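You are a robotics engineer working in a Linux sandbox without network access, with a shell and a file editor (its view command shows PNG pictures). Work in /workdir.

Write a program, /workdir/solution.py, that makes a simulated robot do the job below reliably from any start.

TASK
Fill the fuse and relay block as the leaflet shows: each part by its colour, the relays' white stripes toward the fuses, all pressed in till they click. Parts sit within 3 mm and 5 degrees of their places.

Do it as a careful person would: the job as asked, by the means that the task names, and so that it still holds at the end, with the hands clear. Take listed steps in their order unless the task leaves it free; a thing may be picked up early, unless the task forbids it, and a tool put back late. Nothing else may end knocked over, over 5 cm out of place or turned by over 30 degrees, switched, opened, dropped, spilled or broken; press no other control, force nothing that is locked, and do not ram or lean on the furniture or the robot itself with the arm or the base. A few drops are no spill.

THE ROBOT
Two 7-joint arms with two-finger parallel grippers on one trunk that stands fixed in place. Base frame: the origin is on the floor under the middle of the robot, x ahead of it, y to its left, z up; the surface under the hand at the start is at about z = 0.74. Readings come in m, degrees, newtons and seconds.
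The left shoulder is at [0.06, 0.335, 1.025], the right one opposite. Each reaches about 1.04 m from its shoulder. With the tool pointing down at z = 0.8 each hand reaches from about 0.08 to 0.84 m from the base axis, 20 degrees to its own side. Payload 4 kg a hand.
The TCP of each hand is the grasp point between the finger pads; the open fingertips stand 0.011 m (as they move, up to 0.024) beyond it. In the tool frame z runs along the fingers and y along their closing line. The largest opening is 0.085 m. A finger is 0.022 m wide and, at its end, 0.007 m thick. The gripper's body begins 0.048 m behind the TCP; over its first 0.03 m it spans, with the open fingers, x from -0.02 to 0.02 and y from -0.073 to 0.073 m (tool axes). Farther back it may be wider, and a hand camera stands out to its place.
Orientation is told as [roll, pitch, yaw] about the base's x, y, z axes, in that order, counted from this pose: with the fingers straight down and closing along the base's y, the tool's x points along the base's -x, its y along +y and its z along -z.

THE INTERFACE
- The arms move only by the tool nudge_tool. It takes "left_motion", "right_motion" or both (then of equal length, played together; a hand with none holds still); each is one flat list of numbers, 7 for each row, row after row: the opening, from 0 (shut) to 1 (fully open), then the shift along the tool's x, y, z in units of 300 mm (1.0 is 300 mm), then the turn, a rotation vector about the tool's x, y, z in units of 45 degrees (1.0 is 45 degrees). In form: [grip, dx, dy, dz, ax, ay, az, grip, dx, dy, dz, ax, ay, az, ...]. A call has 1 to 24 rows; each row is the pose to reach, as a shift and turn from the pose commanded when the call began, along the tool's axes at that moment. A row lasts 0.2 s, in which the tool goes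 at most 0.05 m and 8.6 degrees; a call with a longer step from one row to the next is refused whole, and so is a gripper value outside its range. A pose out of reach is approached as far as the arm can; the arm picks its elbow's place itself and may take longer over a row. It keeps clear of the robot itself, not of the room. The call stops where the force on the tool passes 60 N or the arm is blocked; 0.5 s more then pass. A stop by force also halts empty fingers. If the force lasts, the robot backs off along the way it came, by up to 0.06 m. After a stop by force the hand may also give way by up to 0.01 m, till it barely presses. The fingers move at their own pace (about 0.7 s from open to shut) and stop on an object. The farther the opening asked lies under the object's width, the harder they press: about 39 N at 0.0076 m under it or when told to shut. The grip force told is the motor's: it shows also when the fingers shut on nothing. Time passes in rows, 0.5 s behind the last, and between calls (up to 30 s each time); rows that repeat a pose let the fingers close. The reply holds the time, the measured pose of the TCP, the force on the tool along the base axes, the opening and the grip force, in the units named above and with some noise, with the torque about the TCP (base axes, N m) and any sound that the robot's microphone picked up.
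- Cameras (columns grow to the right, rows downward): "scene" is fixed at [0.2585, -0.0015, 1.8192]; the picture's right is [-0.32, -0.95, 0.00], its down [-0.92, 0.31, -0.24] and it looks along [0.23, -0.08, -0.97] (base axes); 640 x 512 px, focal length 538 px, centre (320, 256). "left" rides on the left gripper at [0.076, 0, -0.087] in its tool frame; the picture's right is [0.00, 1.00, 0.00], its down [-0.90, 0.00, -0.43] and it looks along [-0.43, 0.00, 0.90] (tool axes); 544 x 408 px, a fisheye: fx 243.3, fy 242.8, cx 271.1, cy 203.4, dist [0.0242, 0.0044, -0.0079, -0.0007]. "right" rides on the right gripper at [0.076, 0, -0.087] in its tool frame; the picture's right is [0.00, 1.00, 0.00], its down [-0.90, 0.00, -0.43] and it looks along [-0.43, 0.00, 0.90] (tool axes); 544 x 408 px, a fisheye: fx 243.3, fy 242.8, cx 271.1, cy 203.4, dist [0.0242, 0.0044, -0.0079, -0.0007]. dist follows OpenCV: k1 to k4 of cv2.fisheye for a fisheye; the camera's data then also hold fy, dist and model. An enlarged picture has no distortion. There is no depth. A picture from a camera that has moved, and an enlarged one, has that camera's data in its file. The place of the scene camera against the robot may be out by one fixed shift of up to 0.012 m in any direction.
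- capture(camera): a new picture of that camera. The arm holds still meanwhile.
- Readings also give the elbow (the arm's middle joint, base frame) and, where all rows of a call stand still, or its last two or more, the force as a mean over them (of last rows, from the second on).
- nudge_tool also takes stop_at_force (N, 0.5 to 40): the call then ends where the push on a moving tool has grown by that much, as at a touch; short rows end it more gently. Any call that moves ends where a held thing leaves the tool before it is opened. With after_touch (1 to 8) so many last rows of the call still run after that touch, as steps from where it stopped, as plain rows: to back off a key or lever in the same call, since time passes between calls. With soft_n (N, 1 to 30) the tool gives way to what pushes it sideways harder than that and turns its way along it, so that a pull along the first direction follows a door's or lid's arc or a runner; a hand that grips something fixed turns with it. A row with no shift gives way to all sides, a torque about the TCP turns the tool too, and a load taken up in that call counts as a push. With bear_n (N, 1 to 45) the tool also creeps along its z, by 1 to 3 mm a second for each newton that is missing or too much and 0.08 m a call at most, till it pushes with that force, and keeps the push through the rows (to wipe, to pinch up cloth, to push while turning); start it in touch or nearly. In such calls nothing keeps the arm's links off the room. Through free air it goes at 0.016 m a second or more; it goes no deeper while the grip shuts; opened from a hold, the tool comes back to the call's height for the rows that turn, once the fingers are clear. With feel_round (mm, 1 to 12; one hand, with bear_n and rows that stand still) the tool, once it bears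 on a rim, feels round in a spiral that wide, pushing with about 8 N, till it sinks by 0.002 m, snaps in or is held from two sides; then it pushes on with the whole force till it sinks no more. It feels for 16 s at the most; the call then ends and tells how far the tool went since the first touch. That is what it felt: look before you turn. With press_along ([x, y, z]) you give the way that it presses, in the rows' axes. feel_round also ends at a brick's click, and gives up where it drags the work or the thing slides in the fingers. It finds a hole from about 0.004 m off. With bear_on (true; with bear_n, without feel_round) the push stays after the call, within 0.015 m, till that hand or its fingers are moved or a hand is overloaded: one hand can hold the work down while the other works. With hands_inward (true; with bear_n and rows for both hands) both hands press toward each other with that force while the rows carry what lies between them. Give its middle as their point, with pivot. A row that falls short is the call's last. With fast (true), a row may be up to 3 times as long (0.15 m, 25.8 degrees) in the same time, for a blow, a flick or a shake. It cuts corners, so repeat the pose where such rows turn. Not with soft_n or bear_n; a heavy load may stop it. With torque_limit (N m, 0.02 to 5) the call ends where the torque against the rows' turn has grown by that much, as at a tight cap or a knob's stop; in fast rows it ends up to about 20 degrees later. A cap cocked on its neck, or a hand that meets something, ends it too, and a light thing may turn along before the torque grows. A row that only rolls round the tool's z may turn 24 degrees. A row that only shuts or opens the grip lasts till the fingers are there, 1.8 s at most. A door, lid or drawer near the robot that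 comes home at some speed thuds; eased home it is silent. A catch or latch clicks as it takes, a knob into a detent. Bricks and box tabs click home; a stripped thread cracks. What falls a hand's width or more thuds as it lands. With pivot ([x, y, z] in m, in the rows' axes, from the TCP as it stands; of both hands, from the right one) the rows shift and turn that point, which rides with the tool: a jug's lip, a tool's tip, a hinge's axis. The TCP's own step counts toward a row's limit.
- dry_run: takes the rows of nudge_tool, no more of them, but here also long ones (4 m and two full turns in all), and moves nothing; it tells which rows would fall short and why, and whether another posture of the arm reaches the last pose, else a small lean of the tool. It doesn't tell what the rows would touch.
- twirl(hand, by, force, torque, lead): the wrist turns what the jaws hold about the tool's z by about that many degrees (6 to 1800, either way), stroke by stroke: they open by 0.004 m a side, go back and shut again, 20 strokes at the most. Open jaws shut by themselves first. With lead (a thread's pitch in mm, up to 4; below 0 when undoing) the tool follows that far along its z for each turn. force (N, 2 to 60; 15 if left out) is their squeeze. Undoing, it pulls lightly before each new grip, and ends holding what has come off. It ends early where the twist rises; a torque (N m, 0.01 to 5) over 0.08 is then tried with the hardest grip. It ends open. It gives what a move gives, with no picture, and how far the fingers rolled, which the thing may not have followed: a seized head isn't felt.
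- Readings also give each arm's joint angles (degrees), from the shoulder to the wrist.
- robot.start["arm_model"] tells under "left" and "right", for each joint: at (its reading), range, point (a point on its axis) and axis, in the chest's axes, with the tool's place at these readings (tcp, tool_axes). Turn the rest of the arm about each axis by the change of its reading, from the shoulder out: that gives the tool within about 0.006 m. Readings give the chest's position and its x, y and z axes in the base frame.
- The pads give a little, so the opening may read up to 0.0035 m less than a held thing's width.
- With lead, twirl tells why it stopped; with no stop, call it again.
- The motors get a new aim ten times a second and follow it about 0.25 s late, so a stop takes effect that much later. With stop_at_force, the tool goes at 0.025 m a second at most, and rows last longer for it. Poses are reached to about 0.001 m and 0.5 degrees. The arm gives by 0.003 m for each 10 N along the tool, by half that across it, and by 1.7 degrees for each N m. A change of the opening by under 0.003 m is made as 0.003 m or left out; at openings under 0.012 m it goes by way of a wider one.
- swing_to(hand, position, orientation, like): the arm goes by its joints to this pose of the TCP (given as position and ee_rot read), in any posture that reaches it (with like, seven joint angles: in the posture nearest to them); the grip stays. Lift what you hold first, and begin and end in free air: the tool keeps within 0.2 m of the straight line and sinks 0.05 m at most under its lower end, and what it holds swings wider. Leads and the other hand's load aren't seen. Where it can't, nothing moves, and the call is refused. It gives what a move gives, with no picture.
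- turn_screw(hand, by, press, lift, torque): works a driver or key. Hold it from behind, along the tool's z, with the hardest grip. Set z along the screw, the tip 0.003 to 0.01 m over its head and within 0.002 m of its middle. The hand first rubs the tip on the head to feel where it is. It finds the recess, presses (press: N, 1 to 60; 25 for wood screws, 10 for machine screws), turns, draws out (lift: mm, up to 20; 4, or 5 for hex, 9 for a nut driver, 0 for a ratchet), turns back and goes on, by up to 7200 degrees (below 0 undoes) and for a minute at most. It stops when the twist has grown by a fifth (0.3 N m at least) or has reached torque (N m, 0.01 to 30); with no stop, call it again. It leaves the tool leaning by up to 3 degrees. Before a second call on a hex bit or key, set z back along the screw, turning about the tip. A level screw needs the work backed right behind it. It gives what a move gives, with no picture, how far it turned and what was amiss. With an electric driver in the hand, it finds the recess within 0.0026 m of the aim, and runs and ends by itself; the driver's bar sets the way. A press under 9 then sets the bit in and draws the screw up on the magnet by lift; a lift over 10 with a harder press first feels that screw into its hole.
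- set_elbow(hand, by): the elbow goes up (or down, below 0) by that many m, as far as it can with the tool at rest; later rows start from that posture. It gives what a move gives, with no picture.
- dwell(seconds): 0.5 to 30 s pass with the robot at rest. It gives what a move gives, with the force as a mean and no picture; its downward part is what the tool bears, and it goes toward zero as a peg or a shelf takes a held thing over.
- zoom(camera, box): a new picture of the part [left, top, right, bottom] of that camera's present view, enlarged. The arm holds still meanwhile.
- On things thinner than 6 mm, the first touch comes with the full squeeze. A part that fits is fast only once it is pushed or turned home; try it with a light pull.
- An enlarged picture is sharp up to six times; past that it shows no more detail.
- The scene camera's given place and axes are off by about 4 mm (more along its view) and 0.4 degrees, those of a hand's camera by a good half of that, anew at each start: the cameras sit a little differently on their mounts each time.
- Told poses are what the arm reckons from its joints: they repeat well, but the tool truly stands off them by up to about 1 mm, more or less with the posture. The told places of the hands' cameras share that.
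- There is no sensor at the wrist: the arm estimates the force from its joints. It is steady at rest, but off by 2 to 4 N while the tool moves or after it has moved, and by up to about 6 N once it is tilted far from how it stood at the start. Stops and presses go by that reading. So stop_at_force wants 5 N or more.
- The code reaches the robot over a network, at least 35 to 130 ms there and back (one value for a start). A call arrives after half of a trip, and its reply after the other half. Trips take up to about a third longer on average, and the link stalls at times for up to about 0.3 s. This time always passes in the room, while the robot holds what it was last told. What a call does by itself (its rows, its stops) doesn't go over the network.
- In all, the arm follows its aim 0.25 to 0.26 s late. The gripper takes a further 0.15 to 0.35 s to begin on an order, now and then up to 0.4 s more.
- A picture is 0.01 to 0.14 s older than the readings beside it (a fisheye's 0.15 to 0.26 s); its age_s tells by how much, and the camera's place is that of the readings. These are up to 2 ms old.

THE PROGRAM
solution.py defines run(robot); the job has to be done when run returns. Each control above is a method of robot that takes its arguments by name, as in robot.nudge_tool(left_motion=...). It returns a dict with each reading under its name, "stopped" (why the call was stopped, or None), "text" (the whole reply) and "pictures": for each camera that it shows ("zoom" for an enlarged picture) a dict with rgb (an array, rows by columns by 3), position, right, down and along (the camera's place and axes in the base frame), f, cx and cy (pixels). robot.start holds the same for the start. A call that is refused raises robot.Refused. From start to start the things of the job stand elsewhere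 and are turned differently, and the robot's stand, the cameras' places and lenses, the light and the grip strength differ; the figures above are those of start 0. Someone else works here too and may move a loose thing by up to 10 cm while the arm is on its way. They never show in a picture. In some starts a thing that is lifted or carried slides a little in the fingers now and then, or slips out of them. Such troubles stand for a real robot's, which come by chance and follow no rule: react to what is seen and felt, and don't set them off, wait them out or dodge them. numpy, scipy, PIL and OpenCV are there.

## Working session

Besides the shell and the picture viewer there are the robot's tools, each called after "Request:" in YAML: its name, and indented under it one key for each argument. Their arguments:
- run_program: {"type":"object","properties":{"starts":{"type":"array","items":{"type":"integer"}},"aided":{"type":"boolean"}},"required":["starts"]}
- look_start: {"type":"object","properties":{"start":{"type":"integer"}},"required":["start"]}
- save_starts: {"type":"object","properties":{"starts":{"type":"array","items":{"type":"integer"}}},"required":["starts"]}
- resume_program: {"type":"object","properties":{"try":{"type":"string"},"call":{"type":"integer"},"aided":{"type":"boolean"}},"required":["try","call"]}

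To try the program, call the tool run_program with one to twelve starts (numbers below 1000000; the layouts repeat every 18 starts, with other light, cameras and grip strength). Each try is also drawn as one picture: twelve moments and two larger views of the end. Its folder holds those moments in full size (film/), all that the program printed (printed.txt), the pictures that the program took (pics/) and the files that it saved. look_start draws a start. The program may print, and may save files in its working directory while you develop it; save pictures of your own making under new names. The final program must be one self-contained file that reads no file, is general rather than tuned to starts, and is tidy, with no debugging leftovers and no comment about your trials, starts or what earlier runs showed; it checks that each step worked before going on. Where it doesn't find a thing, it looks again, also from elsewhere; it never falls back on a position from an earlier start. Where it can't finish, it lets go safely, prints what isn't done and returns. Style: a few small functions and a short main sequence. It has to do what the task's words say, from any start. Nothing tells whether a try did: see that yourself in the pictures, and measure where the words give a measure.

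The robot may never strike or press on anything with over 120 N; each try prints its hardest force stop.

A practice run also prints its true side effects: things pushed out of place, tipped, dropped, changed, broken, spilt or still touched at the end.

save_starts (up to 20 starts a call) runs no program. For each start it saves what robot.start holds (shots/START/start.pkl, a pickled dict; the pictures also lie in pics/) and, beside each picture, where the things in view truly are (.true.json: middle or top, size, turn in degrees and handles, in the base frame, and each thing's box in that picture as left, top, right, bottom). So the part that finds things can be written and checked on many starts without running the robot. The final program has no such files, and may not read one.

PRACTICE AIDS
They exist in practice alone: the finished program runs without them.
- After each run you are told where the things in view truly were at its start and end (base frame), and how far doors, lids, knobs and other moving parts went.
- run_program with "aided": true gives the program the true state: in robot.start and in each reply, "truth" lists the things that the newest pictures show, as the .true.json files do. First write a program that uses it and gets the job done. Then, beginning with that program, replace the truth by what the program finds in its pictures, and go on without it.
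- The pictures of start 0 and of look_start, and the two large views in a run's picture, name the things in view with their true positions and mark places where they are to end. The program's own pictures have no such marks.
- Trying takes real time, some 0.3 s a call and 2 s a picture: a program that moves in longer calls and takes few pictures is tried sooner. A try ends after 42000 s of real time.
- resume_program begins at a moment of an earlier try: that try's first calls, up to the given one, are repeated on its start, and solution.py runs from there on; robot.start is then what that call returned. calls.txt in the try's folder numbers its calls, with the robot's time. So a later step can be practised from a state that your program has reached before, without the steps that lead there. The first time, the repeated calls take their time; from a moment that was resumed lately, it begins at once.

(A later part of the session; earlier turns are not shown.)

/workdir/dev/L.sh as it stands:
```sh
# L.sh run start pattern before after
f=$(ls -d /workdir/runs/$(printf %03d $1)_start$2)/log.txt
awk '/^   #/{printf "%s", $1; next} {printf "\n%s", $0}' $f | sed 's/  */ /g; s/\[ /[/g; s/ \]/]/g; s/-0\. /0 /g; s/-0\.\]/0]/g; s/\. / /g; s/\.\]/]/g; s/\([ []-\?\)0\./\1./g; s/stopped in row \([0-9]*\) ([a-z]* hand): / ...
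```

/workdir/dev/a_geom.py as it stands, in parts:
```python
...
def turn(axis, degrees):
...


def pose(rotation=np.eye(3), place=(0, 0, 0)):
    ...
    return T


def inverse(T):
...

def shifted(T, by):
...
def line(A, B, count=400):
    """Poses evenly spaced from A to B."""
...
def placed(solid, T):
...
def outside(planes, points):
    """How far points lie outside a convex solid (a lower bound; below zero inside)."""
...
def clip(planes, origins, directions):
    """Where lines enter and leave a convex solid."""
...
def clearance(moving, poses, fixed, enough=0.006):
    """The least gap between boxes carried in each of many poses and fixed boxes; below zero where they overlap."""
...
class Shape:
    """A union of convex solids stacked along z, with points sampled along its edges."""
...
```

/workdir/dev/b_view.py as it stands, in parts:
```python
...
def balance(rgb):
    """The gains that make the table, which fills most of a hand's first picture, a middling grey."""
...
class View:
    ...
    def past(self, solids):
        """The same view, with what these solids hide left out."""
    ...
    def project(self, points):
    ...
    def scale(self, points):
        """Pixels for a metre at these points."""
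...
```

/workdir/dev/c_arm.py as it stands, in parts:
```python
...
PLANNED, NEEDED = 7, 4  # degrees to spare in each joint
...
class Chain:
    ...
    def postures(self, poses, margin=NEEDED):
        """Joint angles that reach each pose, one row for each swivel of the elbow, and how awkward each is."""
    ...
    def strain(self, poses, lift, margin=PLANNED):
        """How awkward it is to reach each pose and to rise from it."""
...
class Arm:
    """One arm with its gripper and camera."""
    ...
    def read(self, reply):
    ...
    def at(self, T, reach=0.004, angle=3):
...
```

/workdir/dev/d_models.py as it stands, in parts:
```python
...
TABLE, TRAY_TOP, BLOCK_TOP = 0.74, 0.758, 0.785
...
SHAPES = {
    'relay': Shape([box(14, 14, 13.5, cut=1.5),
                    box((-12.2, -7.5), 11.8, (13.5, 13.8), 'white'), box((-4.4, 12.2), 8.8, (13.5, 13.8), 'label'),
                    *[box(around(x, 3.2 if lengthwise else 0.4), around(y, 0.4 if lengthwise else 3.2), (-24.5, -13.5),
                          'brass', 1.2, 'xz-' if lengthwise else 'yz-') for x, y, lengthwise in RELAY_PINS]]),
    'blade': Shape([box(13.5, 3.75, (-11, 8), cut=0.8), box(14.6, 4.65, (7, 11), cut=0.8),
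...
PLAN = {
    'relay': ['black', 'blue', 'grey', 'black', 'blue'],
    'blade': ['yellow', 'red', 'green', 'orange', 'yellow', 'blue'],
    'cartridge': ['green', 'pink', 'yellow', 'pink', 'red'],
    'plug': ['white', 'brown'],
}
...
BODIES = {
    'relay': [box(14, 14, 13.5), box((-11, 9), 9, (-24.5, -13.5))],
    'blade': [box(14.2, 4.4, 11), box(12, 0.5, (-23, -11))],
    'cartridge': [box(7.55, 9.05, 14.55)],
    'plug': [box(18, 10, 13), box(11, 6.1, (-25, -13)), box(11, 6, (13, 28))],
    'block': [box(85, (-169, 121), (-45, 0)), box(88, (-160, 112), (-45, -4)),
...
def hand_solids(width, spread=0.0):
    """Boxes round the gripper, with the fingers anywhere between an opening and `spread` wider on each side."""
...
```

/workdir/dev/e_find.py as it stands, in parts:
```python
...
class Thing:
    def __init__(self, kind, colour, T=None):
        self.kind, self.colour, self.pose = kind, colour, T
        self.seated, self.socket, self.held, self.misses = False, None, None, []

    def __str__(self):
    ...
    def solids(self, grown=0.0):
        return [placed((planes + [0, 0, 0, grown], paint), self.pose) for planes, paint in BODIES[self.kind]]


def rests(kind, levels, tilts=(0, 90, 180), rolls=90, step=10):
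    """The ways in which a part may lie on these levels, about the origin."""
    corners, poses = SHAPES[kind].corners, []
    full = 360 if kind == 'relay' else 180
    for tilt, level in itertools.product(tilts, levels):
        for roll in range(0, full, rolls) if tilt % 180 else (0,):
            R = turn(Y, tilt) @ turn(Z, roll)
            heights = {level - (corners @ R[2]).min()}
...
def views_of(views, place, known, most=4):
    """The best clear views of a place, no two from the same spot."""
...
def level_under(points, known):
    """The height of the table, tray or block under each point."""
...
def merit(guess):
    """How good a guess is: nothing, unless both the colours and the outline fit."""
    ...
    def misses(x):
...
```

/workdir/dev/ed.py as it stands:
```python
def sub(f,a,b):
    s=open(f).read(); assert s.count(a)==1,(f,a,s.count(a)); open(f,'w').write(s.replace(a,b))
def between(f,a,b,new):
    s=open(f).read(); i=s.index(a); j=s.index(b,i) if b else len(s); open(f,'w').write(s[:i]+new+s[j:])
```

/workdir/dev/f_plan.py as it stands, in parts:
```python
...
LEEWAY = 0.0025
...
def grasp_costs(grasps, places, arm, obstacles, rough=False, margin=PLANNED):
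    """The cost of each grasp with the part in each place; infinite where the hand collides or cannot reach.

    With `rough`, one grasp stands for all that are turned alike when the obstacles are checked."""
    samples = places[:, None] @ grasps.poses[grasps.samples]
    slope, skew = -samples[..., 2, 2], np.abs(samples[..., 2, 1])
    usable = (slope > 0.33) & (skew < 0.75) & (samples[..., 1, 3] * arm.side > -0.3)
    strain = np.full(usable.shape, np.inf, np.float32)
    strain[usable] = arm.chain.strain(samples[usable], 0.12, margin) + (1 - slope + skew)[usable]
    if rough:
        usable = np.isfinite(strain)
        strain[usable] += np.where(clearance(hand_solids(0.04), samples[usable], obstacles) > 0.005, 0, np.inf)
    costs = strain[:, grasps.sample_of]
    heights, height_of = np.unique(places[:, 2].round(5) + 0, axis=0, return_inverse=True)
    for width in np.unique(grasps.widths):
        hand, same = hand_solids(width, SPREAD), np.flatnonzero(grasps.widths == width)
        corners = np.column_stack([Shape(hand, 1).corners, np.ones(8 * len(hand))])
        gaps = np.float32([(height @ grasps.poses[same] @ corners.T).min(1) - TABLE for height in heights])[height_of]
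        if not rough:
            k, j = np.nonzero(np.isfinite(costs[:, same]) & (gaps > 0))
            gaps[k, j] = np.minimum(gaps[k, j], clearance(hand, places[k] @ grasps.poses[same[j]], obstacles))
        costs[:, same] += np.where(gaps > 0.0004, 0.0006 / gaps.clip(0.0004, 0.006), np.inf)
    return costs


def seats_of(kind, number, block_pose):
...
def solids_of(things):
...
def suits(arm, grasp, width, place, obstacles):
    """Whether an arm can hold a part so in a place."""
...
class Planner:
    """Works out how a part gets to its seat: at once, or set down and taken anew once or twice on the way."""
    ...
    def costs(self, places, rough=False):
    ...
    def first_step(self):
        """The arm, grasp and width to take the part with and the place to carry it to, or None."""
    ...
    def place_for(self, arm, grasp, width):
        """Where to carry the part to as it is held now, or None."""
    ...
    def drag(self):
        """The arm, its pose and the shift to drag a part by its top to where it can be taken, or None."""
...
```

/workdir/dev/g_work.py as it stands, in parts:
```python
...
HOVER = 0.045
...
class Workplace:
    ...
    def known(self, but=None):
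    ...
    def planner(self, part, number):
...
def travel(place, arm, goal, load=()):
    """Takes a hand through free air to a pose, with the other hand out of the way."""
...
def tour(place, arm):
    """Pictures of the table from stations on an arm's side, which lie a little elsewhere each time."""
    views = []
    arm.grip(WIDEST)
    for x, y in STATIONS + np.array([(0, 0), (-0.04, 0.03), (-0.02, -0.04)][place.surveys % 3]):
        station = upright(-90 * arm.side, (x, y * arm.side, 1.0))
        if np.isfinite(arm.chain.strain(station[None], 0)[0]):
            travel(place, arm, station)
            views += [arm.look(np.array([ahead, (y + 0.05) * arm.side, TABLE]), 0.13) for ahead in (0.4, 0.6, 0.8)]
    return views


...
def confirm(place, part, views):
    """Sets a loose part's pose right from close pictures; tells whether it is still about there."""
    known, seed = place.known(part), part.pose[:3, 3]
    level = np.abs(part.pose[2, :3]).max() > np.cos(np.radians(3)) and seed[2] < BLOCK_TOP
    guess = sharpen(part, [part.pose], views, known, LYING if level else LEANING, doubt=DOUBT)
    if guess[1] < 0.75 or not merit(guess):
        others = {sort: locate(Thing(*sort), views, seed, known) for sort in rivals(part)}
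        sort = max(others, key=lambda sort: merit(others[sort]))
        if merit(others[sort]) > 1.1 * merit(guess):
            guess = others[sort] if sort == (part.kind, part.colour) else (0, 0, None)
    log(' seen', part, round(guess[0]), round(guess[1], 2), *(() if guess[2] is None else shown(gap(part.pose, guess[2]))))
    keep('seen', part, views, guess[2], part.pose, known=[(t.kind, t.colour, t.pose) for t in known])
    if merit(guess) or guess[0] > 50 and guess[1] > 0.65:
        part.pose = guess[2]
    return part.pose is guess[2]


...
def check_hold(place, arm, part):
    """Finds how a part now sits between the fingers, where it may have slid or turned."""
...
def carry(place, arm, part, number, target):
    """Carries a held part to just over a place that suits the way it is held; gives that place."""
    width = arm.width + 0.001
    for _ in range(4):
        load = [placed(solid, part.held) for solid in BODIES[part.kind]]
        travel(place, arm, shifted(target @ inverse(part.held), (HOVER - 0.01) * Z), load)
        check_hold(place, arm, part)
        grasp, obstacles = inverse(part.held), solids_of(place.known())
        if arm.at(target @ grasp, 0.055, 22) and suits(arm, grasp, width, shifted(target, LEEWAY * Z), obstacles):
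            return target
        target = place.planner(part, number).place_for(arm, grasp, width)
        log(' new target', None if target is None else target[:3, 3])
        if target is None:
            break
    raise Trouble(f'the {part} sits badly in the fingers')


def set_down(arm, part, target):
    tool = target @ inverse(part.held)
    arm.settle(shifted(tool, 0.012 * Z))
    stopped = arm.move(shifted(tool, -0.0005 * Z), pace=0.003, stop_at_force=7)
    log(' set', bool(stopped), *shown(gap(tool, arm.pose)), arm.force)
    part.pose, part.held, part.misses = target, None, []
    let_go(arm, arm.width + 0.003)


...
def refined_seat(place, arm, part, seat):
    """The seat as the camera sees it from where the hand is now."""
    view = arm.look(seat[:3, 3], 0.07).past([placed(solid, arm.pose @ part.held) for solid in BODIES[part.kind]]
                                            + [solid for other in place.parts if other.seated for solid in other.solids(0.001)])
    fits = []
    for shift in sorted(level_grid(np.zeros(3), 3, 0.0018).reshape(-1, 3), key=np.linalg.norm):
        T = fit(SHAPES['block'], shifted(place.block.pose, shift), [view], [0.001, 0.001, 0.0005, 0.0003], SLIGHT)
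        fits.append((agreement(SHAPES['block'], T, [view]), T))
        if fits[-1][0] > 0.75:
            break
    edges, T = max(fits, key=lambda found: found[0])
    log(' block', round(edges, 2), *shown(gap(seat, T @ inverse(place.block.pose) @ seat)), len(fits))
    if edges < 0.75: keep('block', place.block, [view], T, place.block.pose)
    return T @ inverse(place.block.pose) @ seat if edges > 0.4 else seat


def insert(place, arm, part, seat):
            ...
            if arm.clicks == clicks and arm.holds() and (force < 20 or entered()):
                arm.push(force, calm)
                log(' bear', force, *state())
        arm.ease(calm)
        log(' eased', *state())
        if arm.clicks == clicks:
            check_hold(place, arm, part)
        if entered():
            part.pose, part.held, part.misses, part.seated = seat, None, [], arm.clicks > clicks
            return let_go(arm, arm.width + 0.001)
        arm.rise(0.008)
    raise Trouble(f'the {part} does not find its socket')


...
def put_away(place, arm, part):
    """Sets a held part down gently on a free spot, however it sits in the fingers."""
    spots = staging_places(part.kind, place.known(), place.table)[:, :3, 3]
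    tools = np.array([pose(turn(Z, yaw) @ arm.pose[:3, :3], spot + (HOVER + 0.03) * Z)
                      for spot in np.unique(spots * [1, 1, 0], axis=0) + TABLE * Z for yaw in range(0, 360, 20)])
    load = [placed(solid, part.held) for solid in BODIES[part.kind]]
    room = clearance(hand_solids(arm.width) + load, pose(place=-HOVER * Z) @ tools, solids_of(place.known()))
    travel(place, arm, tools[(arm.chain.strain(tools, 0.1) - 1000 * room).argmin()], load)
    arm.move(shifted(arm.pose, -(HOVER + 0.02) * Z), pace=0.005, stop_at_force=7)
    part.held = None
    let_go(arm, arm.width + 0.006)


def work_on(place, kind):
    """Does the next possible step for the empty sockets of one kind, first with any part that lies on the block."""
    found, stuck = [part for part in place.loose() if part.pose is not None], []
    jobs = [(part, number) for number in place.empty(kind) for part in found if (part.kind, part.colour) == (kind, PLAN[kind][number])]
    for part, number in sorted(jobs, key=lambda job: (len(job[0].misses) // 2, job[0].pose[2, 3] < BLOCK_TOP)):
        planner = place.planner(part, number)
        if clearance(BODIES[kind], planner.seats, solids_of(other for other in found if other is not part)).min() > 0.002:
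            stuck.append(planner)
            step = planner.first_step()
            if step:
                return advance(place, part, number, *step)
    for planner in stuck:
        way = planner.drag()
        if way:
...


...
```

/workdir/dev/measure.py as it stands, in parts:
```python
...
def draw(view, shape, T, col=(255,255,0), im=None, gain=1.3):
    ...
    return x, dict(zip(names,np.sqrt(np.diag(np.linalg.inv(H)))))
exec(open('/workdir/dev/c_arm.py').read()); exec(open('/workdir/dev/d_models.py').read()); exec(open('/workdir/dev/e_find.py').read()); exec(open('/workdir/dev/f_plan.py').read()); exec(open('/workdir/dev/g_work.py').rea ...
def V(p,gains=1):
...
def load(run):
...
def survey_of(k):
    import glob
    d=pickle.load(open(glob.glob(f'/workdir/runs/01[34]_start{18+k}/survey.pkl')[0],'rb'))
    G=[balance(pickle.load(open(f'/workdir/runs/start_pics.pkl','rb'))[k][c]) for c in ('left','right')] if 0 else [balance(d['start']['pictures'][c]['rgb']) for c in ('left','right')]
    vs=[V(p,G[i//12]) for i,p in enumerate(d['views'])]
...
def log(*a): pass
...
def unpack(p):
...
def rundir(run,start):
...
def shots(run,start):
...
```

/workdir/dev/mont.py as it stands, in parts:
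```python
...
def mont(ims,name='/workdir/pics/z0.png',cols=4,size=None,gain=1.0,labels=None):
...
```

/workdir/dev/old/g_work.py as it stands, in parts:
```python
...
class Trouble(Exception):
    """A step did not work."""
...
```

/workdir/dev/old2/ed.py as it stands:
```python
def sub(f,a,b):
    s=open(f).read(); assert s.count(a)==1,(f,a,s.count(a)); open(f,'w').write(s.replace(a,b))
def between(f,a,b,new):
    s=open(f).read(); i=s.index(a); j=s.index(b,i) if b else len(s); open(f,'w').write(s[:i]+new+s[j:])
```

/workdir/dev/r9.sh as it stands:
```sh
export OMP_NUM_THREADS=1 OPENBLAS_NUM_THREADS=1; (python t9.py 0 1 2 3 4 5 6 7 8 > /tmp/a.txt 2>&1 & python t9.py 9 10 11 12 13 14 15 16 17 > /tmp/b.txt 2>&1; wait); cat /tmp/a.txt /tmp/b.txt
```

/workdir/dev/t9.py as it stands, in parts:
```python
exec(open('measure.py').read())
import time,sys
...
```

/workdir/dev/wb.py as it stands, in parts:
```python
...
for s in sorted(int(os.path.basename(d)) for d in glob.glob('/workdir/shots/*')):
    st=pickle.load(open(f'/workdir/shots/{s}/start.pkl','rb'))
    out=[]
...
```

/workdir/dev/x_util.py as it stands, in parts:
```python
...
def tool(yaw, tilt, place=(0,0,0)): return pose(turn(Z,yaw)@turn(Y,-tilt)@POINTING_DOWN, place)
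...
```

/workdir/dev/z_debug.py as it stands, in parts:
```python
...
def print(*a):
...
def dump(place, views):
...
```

```bash
cd /workdir/dev; python - <<'EOF'
from ed import *
import re
s=open('measure.py').read()
s=re.sub(r"    G=\[balance.*\n","    G=[balance(np.concatenate([p['rgb'][:200,:200] for p in d['views'][i:i+12]])) for i in (0,12)]\n",s)
open('measure.py','w').write(s)
from measure import *
ims=[];labs=[]
for s,c in ((102,'left'),(217,'right'),(15,'left'),(238,'left')):
    rgb=pickle.load(open(f'/workdir/shots/{s}/start.pkl','rb'))['pictures'][c]['rgb']
    ims+=[rgb,np.clip(rgb*balance(rgb),0,255).astype('uint8')]; labs+=[f'{s} {c}','balanced']
mont(ims,cols=4,size=300,labels=labs)
EOF
cat mont.py; (bash r9.sh > /tmp/r9.txt 2>&1 &)
```

```text
import cv2,numpy as np
def mont(ims,name='/workdir/pics/z0.png',cols=4,size=None,gain=1.0,labels=None):
    out=[]
    for i,im in enumerate(ims):
        im=np.clip(im[:,:,::-1]*gain,0,255).astype('uint8') if im.ndim==3 else cv2.cvtColor(np.clip(im*gain,0,255).astype('uint8'),cv2.COLOR_GRAY2BGR)
        if size: im=cv2.resize(im,(size,int(size*im.shape[0]/im.shape[1])),interpolation=cv2.INTER_AREA)
        im=np.ascontiguousarray(im)
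        cv2.putText(im,str(labels[i] if labels else i),(3,16),0,.5,(0,255,255),1); out.append(im)
    h=max(x.shape[0] for x in out); w=max(x.shape[1] for x in out)
    out=[cv2.copyMakeBorder(x,0,h-x.shape[0],0,w-x.shape[1],0) for x in out]
    while len(out)%cols: out.append(out[0]*0)
    cv2.imwrite(name,np.vstack([np.hstack(out[i:i+cols]) for i in range(0,len(out),cols)]))
```

View /workdir/pics/z0.png

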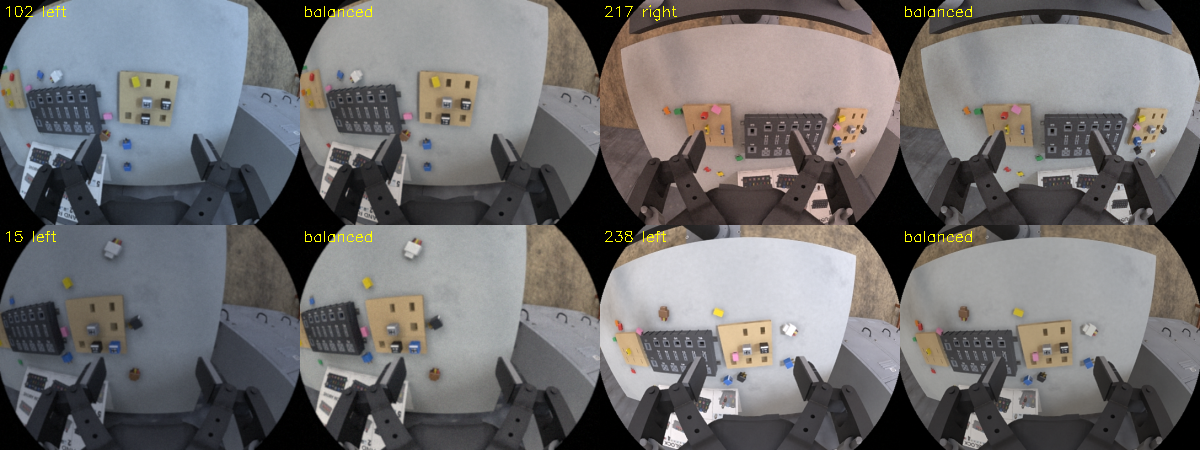

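```bash
cd /workdir/dev; W=150 bash L.sh 20 91 "white plug" 0 1 12 | head -40; ls ../runs/020_start91/ ../runs/020_start93
```

```text
2227 white plug 0 left x [52, 38] [.732 .531 .75] [.625 .001 .798]
contorted [7.4 48.6 35.2 108.7 30.7 -30.3 -48]
 seen white plug 811 .88 [.2 .4 .1] [-.3 -.2 -.1]#105
 down False [-.3 .2 -.3] [-.2 .1 0] [-.1 -1 0] .0464
--
DROPPED white plug [.611 -.041] []
!! injected drop of the white plug
survey missing [] 260MB 656s [585.046 143.598 784.986] .05
--
!! Not done: the white plug in socket 1 of its row.
END 17 3084.3 260MB 870s elbows 1.0479 1.068
../runs/020_start91/:
calls.txt
film
film.png
log.txt
pics
printed.txt
shots.pkl
solution.py
survey1.pkl
survey10.pkl
survey11.pkl
survey12.pkl
survey13.pkl
survey14.pkl
survey15.pkl
survey16.pkl
survey2.pkl
survey3.pkl
survey4.pkl
survey5.pkl
survey6.pkl
survey7.pkl
survey8.pkl
survey9.pkl

../runs/020_start93:
calls.txt
film
film.png
log.txt
pics
printed.txt
shots.pkl
solution.py
survey1.pkl
survey2.pkl
survey3.pkl
survey4.pkl
survey5.pkl
survey6.pkl
survey7.pkl
survey8.pkl
```

```bash
cd /workdir/dev; W=150 bash L.sh 20 93 "DROPPED brown plug" 0 40 1 | head -60
```

```text
DROPPED brown plug [.547 .021] []
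!! injected drop of the brown plug
survey missing [] 263MB 673s [585.299 93.613 784.999] .07
drag brown plug [-.015 0 0]
 seen brown plug 240 .65 [-.1 12.3 -11.6] [5.6 -88.5 -4.6]#118
2450 brown plug 1 left x [5, 0] [.581 .027 .791] [.545 -.049 .798]
 seen brown plug 570 .51 [-1.6 -14.5 4.1] [64 66 68.4]#119
drag brown plug [-.015 0 0]
 seen brown plug 285 .65 [1.2 2.1 7.8] [-84.6 .7 -.6]#120
drag brown plug [-.015 0 0]
 seen brown plug 244 .6 [-2.8 11.9 -4.9] [-1.9 -86.2 -3.1]#121
2504 brown plug 1 left x [3, 0] [.578 .027 .798] [.545 -.049 .798]
 seen brown plug 546 .47 [2.1 -13.3 -2.9] [68.6 65.6 68.4]#122
drag brown plug [-.015 0 0]
 seen brown plug 216 .55 [.6 -3.9 6.6] [-4.5 .6 -.2]#123
drag brown plug [-.015 0 0]
 seen brown plug 209 .63 [-10.5 2.6 -.3] [25.1 42.2 -169.6]#124
2560 brown plug 1 right x [51, 68] [.57 .012 .801] [.545 -.049 .798]
 seen brown plug 149 .61 [.3 5.9 5.5] [29.1 -68.8 40]#125
2579 brown plug 1 left x [45, 45] [.57 .018 .807] [.41 .3 .75]
 seen brown plug 395 .59 [3 -5.3 6.2] [-147 27.4 9.5]#126
2598 brown plug 1 right x [6, 30] [.573 .013 .813] [.545 -.049 .798]
 seen brown plug 562 .65 [-.2 .3 -2.9] [6.2 -.7 -.1]#127
2617 brown plug 1 right x [29, 7] [.573 .013 .81] [.545 -.049 .798]
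 seen brown plug 219 .58 [10.1 4.6 -7.5] [-13.4 82.1 27.9]#128
drag brown plug [-.014 .005 0]
 seen brown plug 233 .63 [-6.8 7.8 1.6] [-4.8 -87.3 3.6]#129
2649 brown plug 1 left x [3, 7] [.576 .025 .804] [.545 -.049 .798]
 seen brown plug 291 .55 [4.9 -8.3 -.9] [42.9 70.1 53.8]#130
drag brown plug [-.03 0 0]
 seen brown plug 247 .57 [-3.8 8.8 -3.8] [-43.1 -70.7 -52.5]#131
2668 brown plug 1 left x [4, 0] [.577 .026 .799] [.545 -.049 .798]
 seen brown plug 258 .55 [3.3 -12.2 3.9] [5.4 90 -3.8]#132
drag brown plug [-.015 0 0]
 seen brown plug 223 .6 [-4 12.8 -2.4] [-3.8 -90.5 3]#133
2688 brown plug 1 left x [5, 0] [.577 .026 .801] [.545 -.049 .798]
 seen brown plug 245 .54 [5 -14 3.8] [-3 80.8 4.2]#134
drag brown plug [-.028 .01 0]
 seen brown plug 229 .61 [-4.4 14.1 -6.6] [.1 -80.5 -3.5]#135
2709 brown plug 1 left x [3, 0] [.577 .027 .798] [.545 -.049 .798]
 seen brown plug 265 .55 [3.4 -14.4 5.2] [5.7 89.6 -4.7]#136
```

```bash
cd /workdir/dev; python - <<'EOF'
from measure import *
ims=[];labs=[]
for st,n,col in ((91,16,'white'),(93,8,'brown')):
    d=pickle.load(open(rundir(20,st)+f'/survey{n}.pkl','rb'))
    vs=[unpack(p) for p in d['views']]
    T=[t[2] for t in d['things'] if t[:2]==('plug',col)][0]; print(T.round(3))
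    for v in views_of(vs,T[:3,3],[],4):
        u,w=v.project(T[:3,3]).astype(int); r=int(0.05*v.scale(T[:3,3]))
        im=np.pad(draw(v,SHAPES['plug'],T),((r,r),(r,r),(0,0)))[w:w+2*r,u:u+2*r]; ims.append(cv2.resize(im,(300,300))); labs.append(st)
S=shots(20,93)
for n in (119,122,127,126):
    d=S[n]; v=unpack(d['views'][-1]); ims.append(draw(v,SHAPES['plug'],d['T'])); labs.append(n)
mont(ims,cols=4,size=280,labels=labs)
EOF
```

```text
[[ 0.268 -0.007 -0.963  0.562]
 [-0.963  0.01  -0.268 -0.051]
 [ 0.011  1.    -0.004  0.751]
 [ 0.     0.     0.     1.   ]]
[[ 0.033 -0.023  0.999  0.581]
 [-0.011  1.     0.024  0.015]
 [-0.999 -0.012  0.033  0.803]
 [ 0.     0.     0.     1.   ]]
```

View /workdir/pics/z0.png

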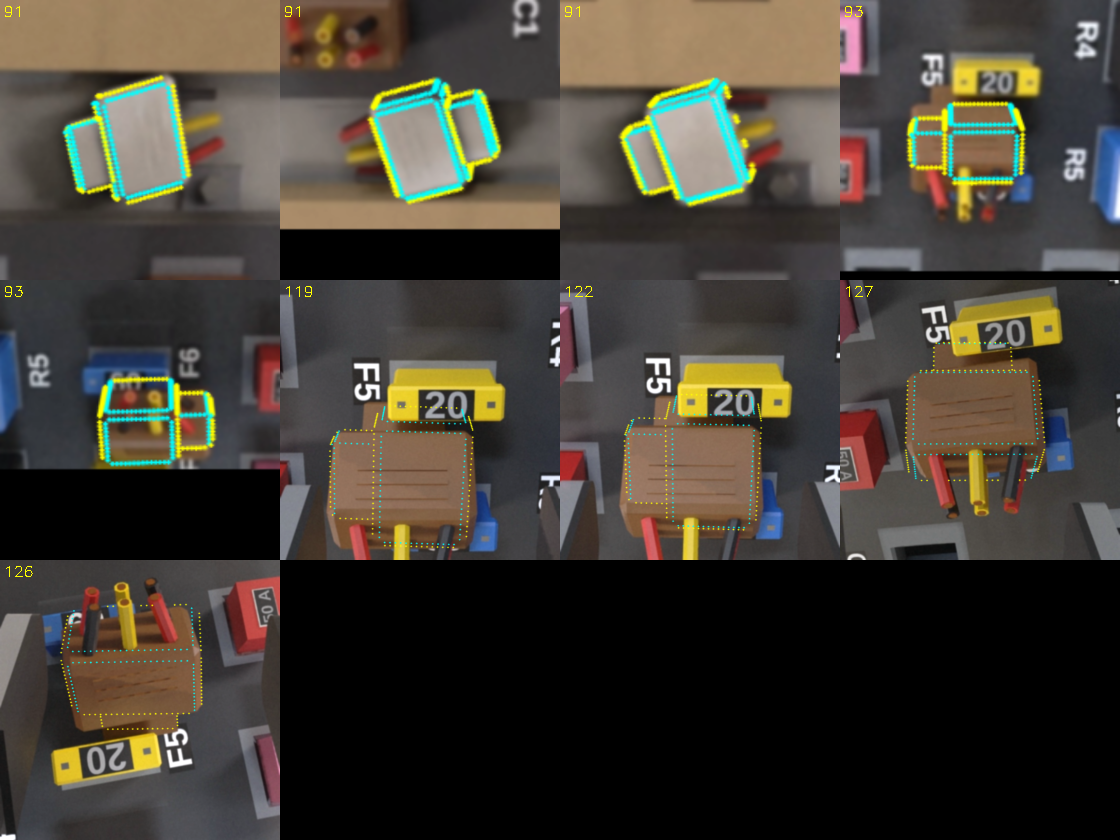

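```bash
cd /workdir/dev; ls parts | head -3; python - <<'EOF'
from measure import *
F=pickle.load(open('fixed2.pkl','rb'))
rows=[]
im=np.full((460,1000,3),255,'uint8')
for k in range(18):
    P=pickle.load(open(f'parts/parts{k}.pkl','rb')); fx=[Thing(*t) for t in F[k][0]]
    parts=[Thing(*t[:3]) for t in P if t[2] is not None]
    s=[]
    for p in parts:
        if level_under(p.pose[None,:3,3],fx)[0]==TABLE:
            g=[clearance(BODIES[p.kind],p.pose[None],f.solids(),0.2)[0] for f in fx]
            o=clearance(BODIES[p.kind],p.pose[None],[s for q in parts if q is not p for s in q.solids()],0.2)[0]
            rows.append((p.kind,g[0],min(g[1:3]),g[3],o,*(p.pose[:2,3]-fx[0].pose[:2,3]),*p.pose[:2,3]))
            u=(int(500-1000*(p.pose[1,3]-fx[0].pose[1,3])),int(200-1000*(p.pose[0,3]-fx[0].pose[0,3])))
            cv2.circle(im,u,4,dict(relay=(0,0,0),blade=(255,0,0),cartridge=(0,180,0),plug=(0,0,255))[p.kind],-1)
    for f in fx[:3]:
        c=Shape(f.solids()[:1],1).corners[:,:2]-fx[0].pose[:2,3]
        cv2.polylines(im,[cv2.convexHull(np.int32(np.column_stack([500-1000*c[:,1],200-1000*c[:,0]])))],1,(190,190,190))
for kind in PLAN:
    a=np.array([r[1:] for r in rows if r[0]==kind]); print(kind,len(a))
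    for j,n in enumerate(['block','tray','leaf','other']): print('  ',n,(np.sort(a[:,j])[:10]*1e3).round())
a=np.array([r[1:] for r in rows]); print(a[:,6:].min(0),a[:,6:].max(0))
cv2.imwrite('/workdir/pics/z0.png',im[:,:,::-1])
EOF
```

```text
parts0.pkl
parts1.pkl
parts10.pkl
relay 42
   block [ 3.  6. 11. 12. 18. 32. 33. 36. 37. 43.]
   tray [ 0.  3.  7. 20. 21. 21. 25. 27. 27. 27.]
   leaf [20. 31. 33. 38. 38. 40. 41. 43. 46. 48.]
   other [23. 24. 24. 28. 29. 33. 33. 36. 39. 40.]
blade 61
   block [-2.  1.  2.  3.  3.  5.  6.  8.  8. 14.]
   tray [-0. -0.  4.  4.  6. 14. 16. 18. 18. 20.]
   leaf [13. 16. 19. 20. 24. 26. 29. 30. 34. 35.]
   other [-3.  6.  6. 12. 23. 25. 29. 29. 31. 31.]
cartridge 64
   block [-3. -2. -0.  2.  4.  5.  6.  8.  8. 10.]
   tray [-2. -0. -0.  0.  1.  2.  2.  2.  3.  3.]
   leaf [128. 135. 155. 171. 172. 176. 176. 177. 193. 198.]
   other [-3.  7.  7. 12. 18. 23. 23. 24. 24. 28.]
plug 36
   block [-3. -2.  2.  2. 14. 32. 34. 35. 37. 42.]
   tray [ 4. 19. 30. 34. 36. 37. 44. 48. 52. 53.]
   leaf [25. 32. 37. 41. 44. 44. 47. 72. 73. 76.]
   other [23. 23. 23. 28. 38. 38. 38. 39. 43. 44.]
[ 0.346 -0.53 ] [0.875 0.531]
```

View /workdir/pics/z0.png

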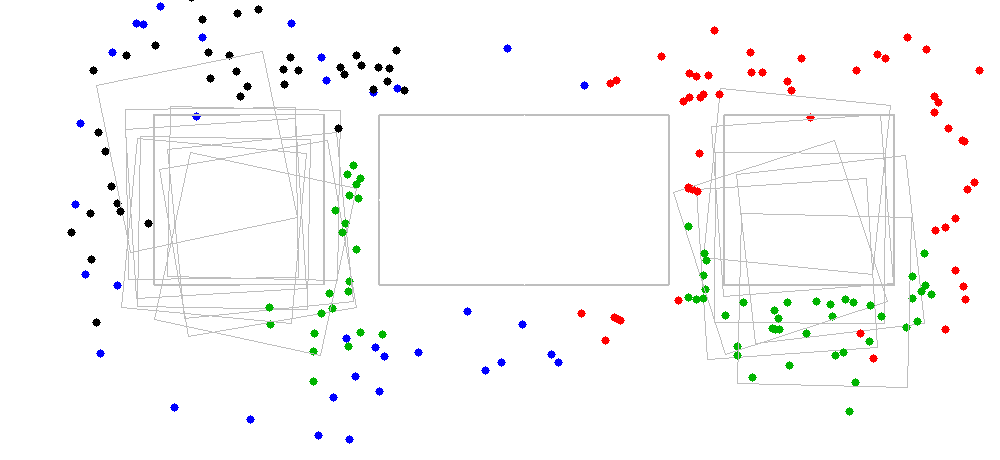

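```bash
cd /workdir/dev; cat /tmp/r9.txt; cat t12.py | head -30; cat > t20.py <<'EOF'
# synthetic placements: how often is there no way?
from measure import *
import sys,time
F=pickle.load(open('fixed2.pkl','rb')); rng=np.random.default_rng(int(sys.argv[1])); N=int(sys.argv[2])
pool={k:[] for k in PLAN}; L=[]
for k in range(18):
    fx=[Thing(*t) for t in F[k][0]]; parts=[Thing(*t[:3]) for t in pickle.load(open(f'parts/parts{k}.pkl','rb'))]; L.append((fx,parts))
    for p in parts:
        if level_under(p.pose[None,:3,3],fx)[0]==TABLE and np.abs(p.pose[2,:3]).max()>0.995: pool[p.kind].append((p.pose,fx[0].pose[:3,3]))
class R: pass
def arms_of(k):
    r=R(); r.start=pickle.load(open(f'/workdir/shots/{k}/start.pkl','rb')); return [Arm(r,'left'),Arm(r,'right')]
out=[];tot=0
while len(out)<N:
    k=rng.integers(18); fx,parts=L[k]; kind=rng.choice(['relay']*42+['blade']*61+['cartridge']*64+['plug']*36)
    T,b=pool[kind][rng.integers(len(pool[kind]))]
    T=pose(turn(Z,rng.uniform(0,360))@T[:3,:3],T[:3,3]-b+fx[0].pose[:3,3]+[*rng.normal(0,0.025,2),0])
    if outside(F[k][1],T[:3,3])>-0.03 or level_under(T[None,:3,3],fx)[0]>TABLE: continue
    others=[p for p in parts if list(PLAN).index(p.kind)>list(PLAN).index(kind)]
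    g=clearance(BODIES[kind],T[None],solids_of(fx),0.05)[0]
    if g<0 or others and clearance(BODIES[kind],T[None],solids_of(others),0.05)[0]<0.01: continue
    tot+=1
    if g>0.02 and rng.random()>0.1: continue
    p=Thing(kind,'x',T); t0=time.time()
    pl=Planner(p,seats_of(kind,rng.integers(len(PLAN[kind])),fx[0].pose),arms_of(k),fx+others,F[k][1])
    res='take' if np.isfinite(pl.costs(T[None])).any() else 'drag' if pl.drag() else 'NONE'
    out.append((k,kind,T,res,g)); 
    if res=='NONE': print(k,kind,T[:3,3],(T[:3,3]-fx[0].pose[:3,3]),T[2,:3].round(1),round(g*1e3),flush=True)
import collections; print(tot,collections.Counter((o[1],o[3],o[4]>0.02) for o in out))
pickle.dump(out,open(f'/tmp/syn{sys.argv[1]}.pkl','wb'))
EOF
sleep 300; cat /tmp/a.txt /tmp/b.txt | grep -v '^   '
```

```text
exec(open('measure.py').read())
import time,sys,types
F=pickle.load(open('fixed2.pkl','rb'))
def tl(T): return f"{np.degrees(np.arccos(-T[2,2])):.0f}"
for kind in PLAN:
    t0=time.time(); g=grasps_of(kind); print(kind,len(g.poses),len(g.samples),round(time.time()-t0,1),end='; ')
print()
for k in map(int,sys.argv[1:]):
    st=pickle.load(open(__import__('glob').glob(f'/workdir/runs/01[34]_start{18+k}/survey.pkl')[0],'rb'))['start']
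    arms=[types.SimpleNamespace(name=n,chain=Chain(st['arm_model'][n],pose(np.array(st['chest axes']).T,st['chest position']))) for n in('left','right')]
    fx=[Thing(*t) for t in F[k][0]]; parts=[Thing(*t) for t in pickle.load(open(f'parts/parts{k}.pkl','rb'))]; t0=time.time(); out=[]
    for kind in PLAN:
        for n,p in enumerate([p for p in parts if p.kind==kind]):
            seats=seats_of(kind,n,fx[0]); s=p.colour[:3]+kind[0]+':'
            for i in range(4):
                c,A,j,T,done=plan(p,seats,arms,fx+[q for q in parts if q is not p],F[k][1])
                if not np.isfinite(c): s+='NONE'; break
                G=grasps_of(kind).poses[j]; s+=f"{A.name[0]}{'xyz'[np.abs(G[:3,1]).argmax()]}{tl(p.pose@G)}>{tl(T@G)}({c:.0f})"; p.pose=T
                if done: break
            p.pose=seats[0]; out.append(s)
    print(k,round(time.time()-t0),'s',' '.join(out),flush=True)
0 73 s med 0.6 []
1 65 s med 0.6 []
2 72 s med 0.8 []
3 78 s med 0.7 []
4 73 s med 0.7 ['green blade [ 0.4 -0.1 -0.4] tilt 89/82']
5 63 s med 0.7 []
9 70 s med 0.7 []
10 62 s med 0.7 []
11 77 s med 0.6 ['red blade [-1.9  0.1  0.8] tilt 90/90']
12 77 s med 0.7 []
13 73 s med 0.6 []
14 58 s med 0.6 []
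```

```bash
cd /workdir/dev; W=150 bash L.sh 20 97 "out of reach" 4 3 3; cat /tmp/a.txt /tmp/b.txt | grep -v '^   ' | tail -12 | grep -E '^(6|7|8|15|16|17) '
```

```text
 press 20 [.5 .2 .7] [.5 -.7 -.3] [0 -1 21] 0
 press 32 [.2 .1 .5] [.7 -1.2 -.2] [-2 -1 33] 0
 home 515 .86 [-.2 -.4 0] [-.5 -.3 .2] true [-1.4 .3 -6] -90.0 0#70
1338 green cartridge 0 right x [46, 45] [.546 -.379 .748] [.582 .136 .789]
!! out of reach
survey missing [] 266MB 404s [636.376 43.669 785.006] .04
1388 green cartridge 0 right x [46, 45] [.546 -.379 .748] [.582 .136 .789]
!! out of reach
survey missing [] 266MB 457s [636.376 43.669 785.006] .04
1463 pink cartridge 1 right z [0, 0] [.584 -.162 .748] [.41 .15 .748]
 seen pink cartridge 553 .94 [-1.1 1 -.1] [-.2 .6 -.3]#71
```

```bash
cd /workdir/dev; python - <<'EOF'
from measure import *
d=pickle.load(open(rundir(20,97)+'/survey1.pkl','rb'))
import glob
for f in sorted(glob.glob(rundir(20,97)+'/survey*.pkl')):
    d=pickle.load(open(f,'rb')); th=[Thing(*t[:3]) for t in d['things']]
    p=[t for t in th if (t.kind,t.colour)==('cartridge','green')][0]
    if p.pose is not None and abs(p.pose[1,3]+.379)<.003 and sum(t[3] for t in d['things'])==11: break
print(f)
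class R: pass
r=R(); r.start=pickle.load(open(f'/workdir/shots/7/start.pkl','rb')); arms=[Arm(r,'left'),Arm(r,'right')]
pl=Planner(p,seats_of('cartridge',0,th[0].pose),arms,[t for t in th if t is not p],d['table'])
arm,g,w,T=pl.first_step(); tool=p.pose@g; print(arm.name,tool)
for h in (0,0.02,0.045,0.07,0.095,0.12):
    a,c=arm.chain.postures(shifted(tool,h*Z)[None]); print(h,c.round(1),a[0,c.argmin()].round())
print(arm.chain.limits)
EOF
```

```text
/workdir/runs/020_start97/survey4.pkl
right [[-0.681  0.213  0.7    0.523]
 [ 0.156  0.977 -0.145 -0.374]
 [-0.715  0.01  -0.699  0.767]
 [ 0.     0.     0.     1.   ]]
0 [[inf inf inf inf inf inf inf inf inf inf inf]] [  39.   69.   54.  144. -158.   66.  -61.]
0.02 [[inf inf inf inf inf inf inf inf inf inf inf]] [  40.   65.   57.  144. -155.   63.  -61.]
0.045 [[inf inf inf inf inf inf inf inf inf inf inf]] [  42.   61.   61.  144. -150.   60.  -63.]
0.07 [[inf inf inf inf inf inf inf inf inf inf inf]] [  44.   57.   66.  144. -144.   56.  -65.]
0.095 [[inf inf inf inf inf inf inf inf inf inf inf]] [  47.   52.   71.  143. -138.   53.  -68.]
0.12 [[2.2 2.  1.9 2.6 inf 2.4 1.6 1.6 1.7 2.  2.2]] [-16.  26. -23. 142. 148.  37.  21.]
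[[-175.  175.]
 [-126.  126.]
 [-175.  175.]
 [   2.  145.]
 [-175.  175.]
 [-117.  117.]
 [-175.  175.]]
```

```bash
cd /workdir/dev; python - <<'EOF'
from ed import *
sub('f_plan.py','''    With `rough`, one grasp stands for all that are turned alike when the obstacles are checked."""''','''    With `rough`, one grasp stands for all that are turned alike."""''')
sub('f_plan.py','''            gaps[k, j] = np.minimum(gaps[k, j], clearance(hand, places[k] @ grasps.poses[same[j]], obstacles))
''','''            gaps[k, j] = np.minimum(gaps[k, j], clearance(hand, places[k] @ grasps.poses[same[j]], obstacles))
            k, j = k[gaps[k, j] > 0], j[gaps[k, j] > 0]
            gaps[k, j] *= np.isfinite(arm.chain.strain(places[k] @ grasps.poses[same[j]], 0.12, NEEDED + 0.5))
''')
between('g_work.py','''    width = arm.width + 0.001
    for _ in range(4):''','''    raise Trouble(f'the {part} sits badly''','''    for checks in range(5):
        grasp, width = inverse(part.held), arm.width + 0.001
        if not suits(arm, grasp, width, shifted(target, LEEWAY * Z), solids_of(place.known())):
            target = place.planner(part, number).place_for(arm, grasp, width)
            log(' new target', None if target is None else target[:3, 3])
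        if target is None:
            break
        if checks and arm.at(target @ grasp, 0.055, 22):
            return target
        travel(place, arm, shifted(target @ grasp, (HOVER - 0.01) * Z), part.load())
        check_hold(place, arm, part)
''')
sub('e_find.py',"""        self.seated, self.socket, self.held, self.misses = False, None, None, []
""","""        self.seated, self.socket, self.held, self.misses, self.tries = False, None, None, [], 0
""")
sub('e_find.py',"""for planes, paint in BODIES[self.kind]]

""","""for planes, paint in BODIES[self.kind]]

    def load(self):
        \"\"\"Its solids in the frame of the tool that holds it.\"\"\"
        return [placed(solid, self.held) for solid in BODIES[self.kind]]

    def left_at(self, T):
        self.pose, self.held, self.misses, self.tries = T, None, [], 0

""")
sub('g_work.py',"    part.pose, part.held, part.misses = target, None, []\n","    part.left_at(target)\n")
sub('g_work.py',"            part.pose, part.held, part.misses, part.seated = seat, None, [], arm.clicks > clicks\n","            part.left_at(seat)\n            part.seated = arm.clicks > clicks\n")
sub('g_work.py',"""    load = [placed(solid, part.held) for solid in BODIES[part.kind]]
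    room = clearance(hand_solids(arm.width) + load,""","""    room = clearance(hand_solids(arm.width) + part.load(),""")
sub('g_work.py',"- 1000 * room).argmin()], load)","- 1000 * room).argmin()], part.load())")
sub('g_work.py',"past([placed(solid, arm.pose @ part.held) for solid in BODIES[part.kind]]","past([placed(solid, arm.pose) for solid in part.load()]")
sub('g_work.py',"    if guess[1] < 0.75 or not merit(guess):\n        others","    if (guess[1] < 0.75 or not merit(guess)) and part.tries < 5:\n        others")
sub('g_work.py',"(len(job[0].misses) // 2, job","(job[0].tries // 3, job")
sub('g_work.py',"""    views = []
    part.misses.append(tool[:3, :3])
""","""    views, part.tries = [], part.tries + 1
    part.misses.append(tool[:3, :3])
""")
EOF
cat /tmp/a.txt /tmp/b.txt | grep -v '^   ' | grep -E '^(6|7|8|15|16|17) '; pgrep -f t9.py
```

```text
6 55 s med 0.5 []
15 77 s med 0.7 []
7765
7766
```

```bash
cd /workdir/dev; while pgrep -f t9.py >/dev/null; do sleep 5; done; cat /tmp/a.txt /tmp/b.txt | grep -v '^   ' | grep -E '^(7|8|16|17) '; export OMP_NUM_THREADS=1 OPENBLAS_NUM_THREADS=1; (timeout 1500 python t20.py 1 250 > /tmp/s1.txt 2>&1 &) ; (timeout 1500 python t20.py 2 250 > /tmp/s2.txt 2>&1 &); sleep 400; cat /tmp/s1.txt /tmp/s2.txt
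```

```text
7 57 s med 0.7 []
8 90 s med 0.5 []
16 96 s med 0.6 []
17 60 s med 0.9 []
640 Counter({(np.str_('cartridge'), 'take', np.False_): 77, (np.str_('blade'), 'take', np.False_): 61, (np.str_('relay'), 'take', np.False_): 41, (np.str_('plug'), 'take', np.False_): 28, (np.str_('blade'), 'take', np.True_): 13, (np.str_('relay'), 'take', np.True_): 12, (np.str_('cartridge'), 'take', np.True_): 9, (np.str_('plug'), 'take', np.True_): 6, (np.str_('relay'), 'drag', np.False_): 1, (np.str_('blade'), 'drag', np.False_): 1, (np.str_('plug'), 'drag', np.False_): 1})
4 blade [ 0.659 -0.161  0.745] [ 0.024 -0.205 -0.04 ] [0. 1. 0.] 1
646 Counter({(np.str_('blade'), 'take', np.False_): 62, (np.str_('cartridge'), 'take', np.False_): 59, (np.str_('relay'), 'take', np.False_): 57, (np.str_('plug'), 'take', np.False_): 23, (np.str_('blade'), 'take', np.True_): 14, (np.str_('cartridge'), 'take', np.True_): 12, (np.str_('plug'), 'take', np.True_): 10, (np.str_('relay'), 'take', np.True_): 8, (np.str_('blade'), 'drag', np.False_): 3, (np.str_('plug'), 'drag', np.False_): 1, (np.str_('blade'), 'NONE', np.False_): 1})
```

```bash
cd /workdir/dev; cat > v20.py <<'EOF'
from measure import *
import sys
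F=pickle.load(open('fixed2.pkl','rb')); ims=[];labs=[]
for s in sys.argv[2:]:
  for k,kind,T,res,g in pickle.load(open(f'/tmp/syn{s}.pkl','rb')):
    if res in sys.argv[1]:
        im=np.full((260,260,3),255,'uint8')
        for th,col in [(Thing(*t),(0,0,0)) for t in F[k][0]]+[(Thing(kind,'x',T),(255,0,0))]:
            for so in th.solids():
                c=Shape([so],1).corners[:,:2]-T[:2,3]
                cv2.polylines(im,[cv2.convexHull(np.int32(np.column_stack([130-1300*c[:,1],130-1300*c[:,0]])))],1,col)
        ims.append(im); labs.append(f'{k} {kind} {res}')
mont(ims,cols=4,labels=labs)
EOF
python v20.py dragNONE 1 2
```

```text
(no output)
```

View /workdir/pics/z0.png

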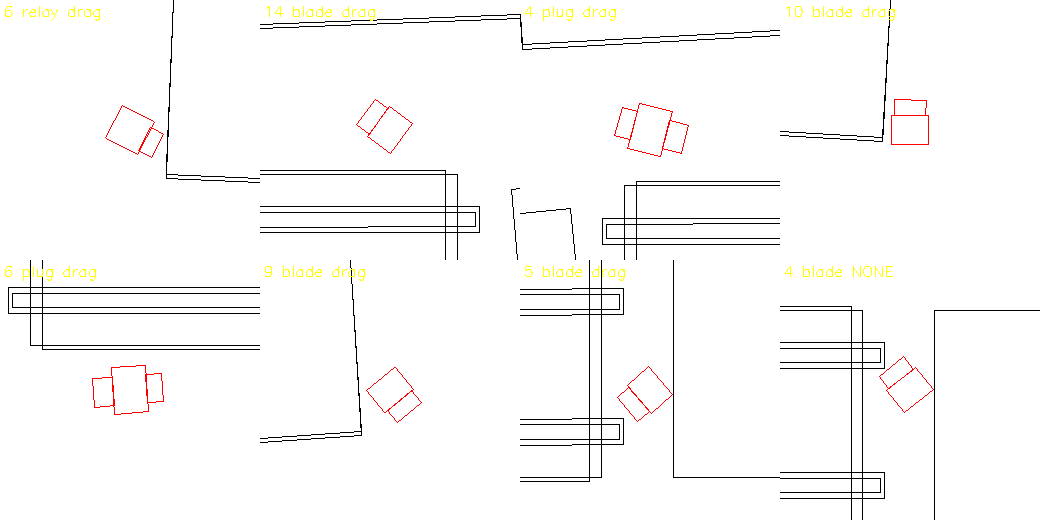

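```bash
cd /workdir/dev; python - <<'EOF'
from ed import *
between('f_plan.py',"        for length, heading in itertools.product((0.015","        return best[1]",'''        for length, heading in itertools.product((0.015, 0.03, 0.05, 0.08, 0.12), range(0, 360, 15)):
            shift = length * turn(Z, heading) @ X
            path = line(T, shifted(T, shift), 3 + int(length / 0.012))
            rub = max(0, tight - clearance(body, path, self.obstacles).min())
            cost = 30 * length + 5 * (rub > 0) + 1000 * rub
            if (rub < 0.012 and cost + 1.5 < best[0] and np.ptp(level_under(path[:, :3, 3], self.things)) == 0
                    and outside(self.table, path[-1, :3, 3]) < -0.04):
                holds = np.array([grasp_costs(touches, path, arm, self.obstacles).max(0) for arm in self.arms])
                cost += holds.min() + (self.costs(path[-1:]) + self.grasps.flaws).min()
                arm, touch = np.unravel_index(holds.argmin(), holds.shape)
                if cost < best[0]:
                    best = cost, (self.arms[arm], tools[touch], shift)
''')
EOF
cat > t21.py <<'EOF'
from measure import *
import time
F=pickle.load(open('fixed2.pkl','rb'))
class R: pass
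def arms_of(k):
    r=R(); r.start=pickle.load(open(f'/workdir/shots/{k}/start.pkl','rb')); return [Arm(r,'left'),Arm(r,'right')]
for s in (1,2):
  for k,kind,T,res,g in pickle.load(open(f'/tmp/syn{s}.pkl','rb')):
    if res!='take':
        fx=[Thing(*t) for t in F[k][0]]; t0=time.time()
        w=Planner(Thing(kind,'x',T),seats_of(kind,1,fx[0].pose),arms_of(k),fx,F[k][1]).drag(); print(k,kind,res,w and w[2],round(time.time()-t0))
d=pickle.load(open(rundir(20,91)+'/survey16.pkl','rb')); th=[Thing(*t[:3]) for t in d['things']]; p=th[-2]
w=Planner(p,seats_of('plug',0,th[0].pose),arms_of(1),[t for t in th if t is not p],d['table']).drag(); print(p,w and w[2])
EOF
python t21.py
```

```text
6 relay drag [-0.025  0.043  0.   ] 5
14 blade drag [ 0.026 -0.015  0.   ] 7
4 plug drag [-0.021  0.021  0.   ] 4
10 blade drag [-0.008 -0.013  0.   ] 3
6 plug drag [-0.007  0.013  0.   ] 2
9 blade drag [-0.008 -0.013  0.   ] 3
5 blade drag [-0.08  0.    0.  ] 4
4 blade NONE [0.08 0.   0.  ] 6
white plug [-0.12  0.    0.  ]
```

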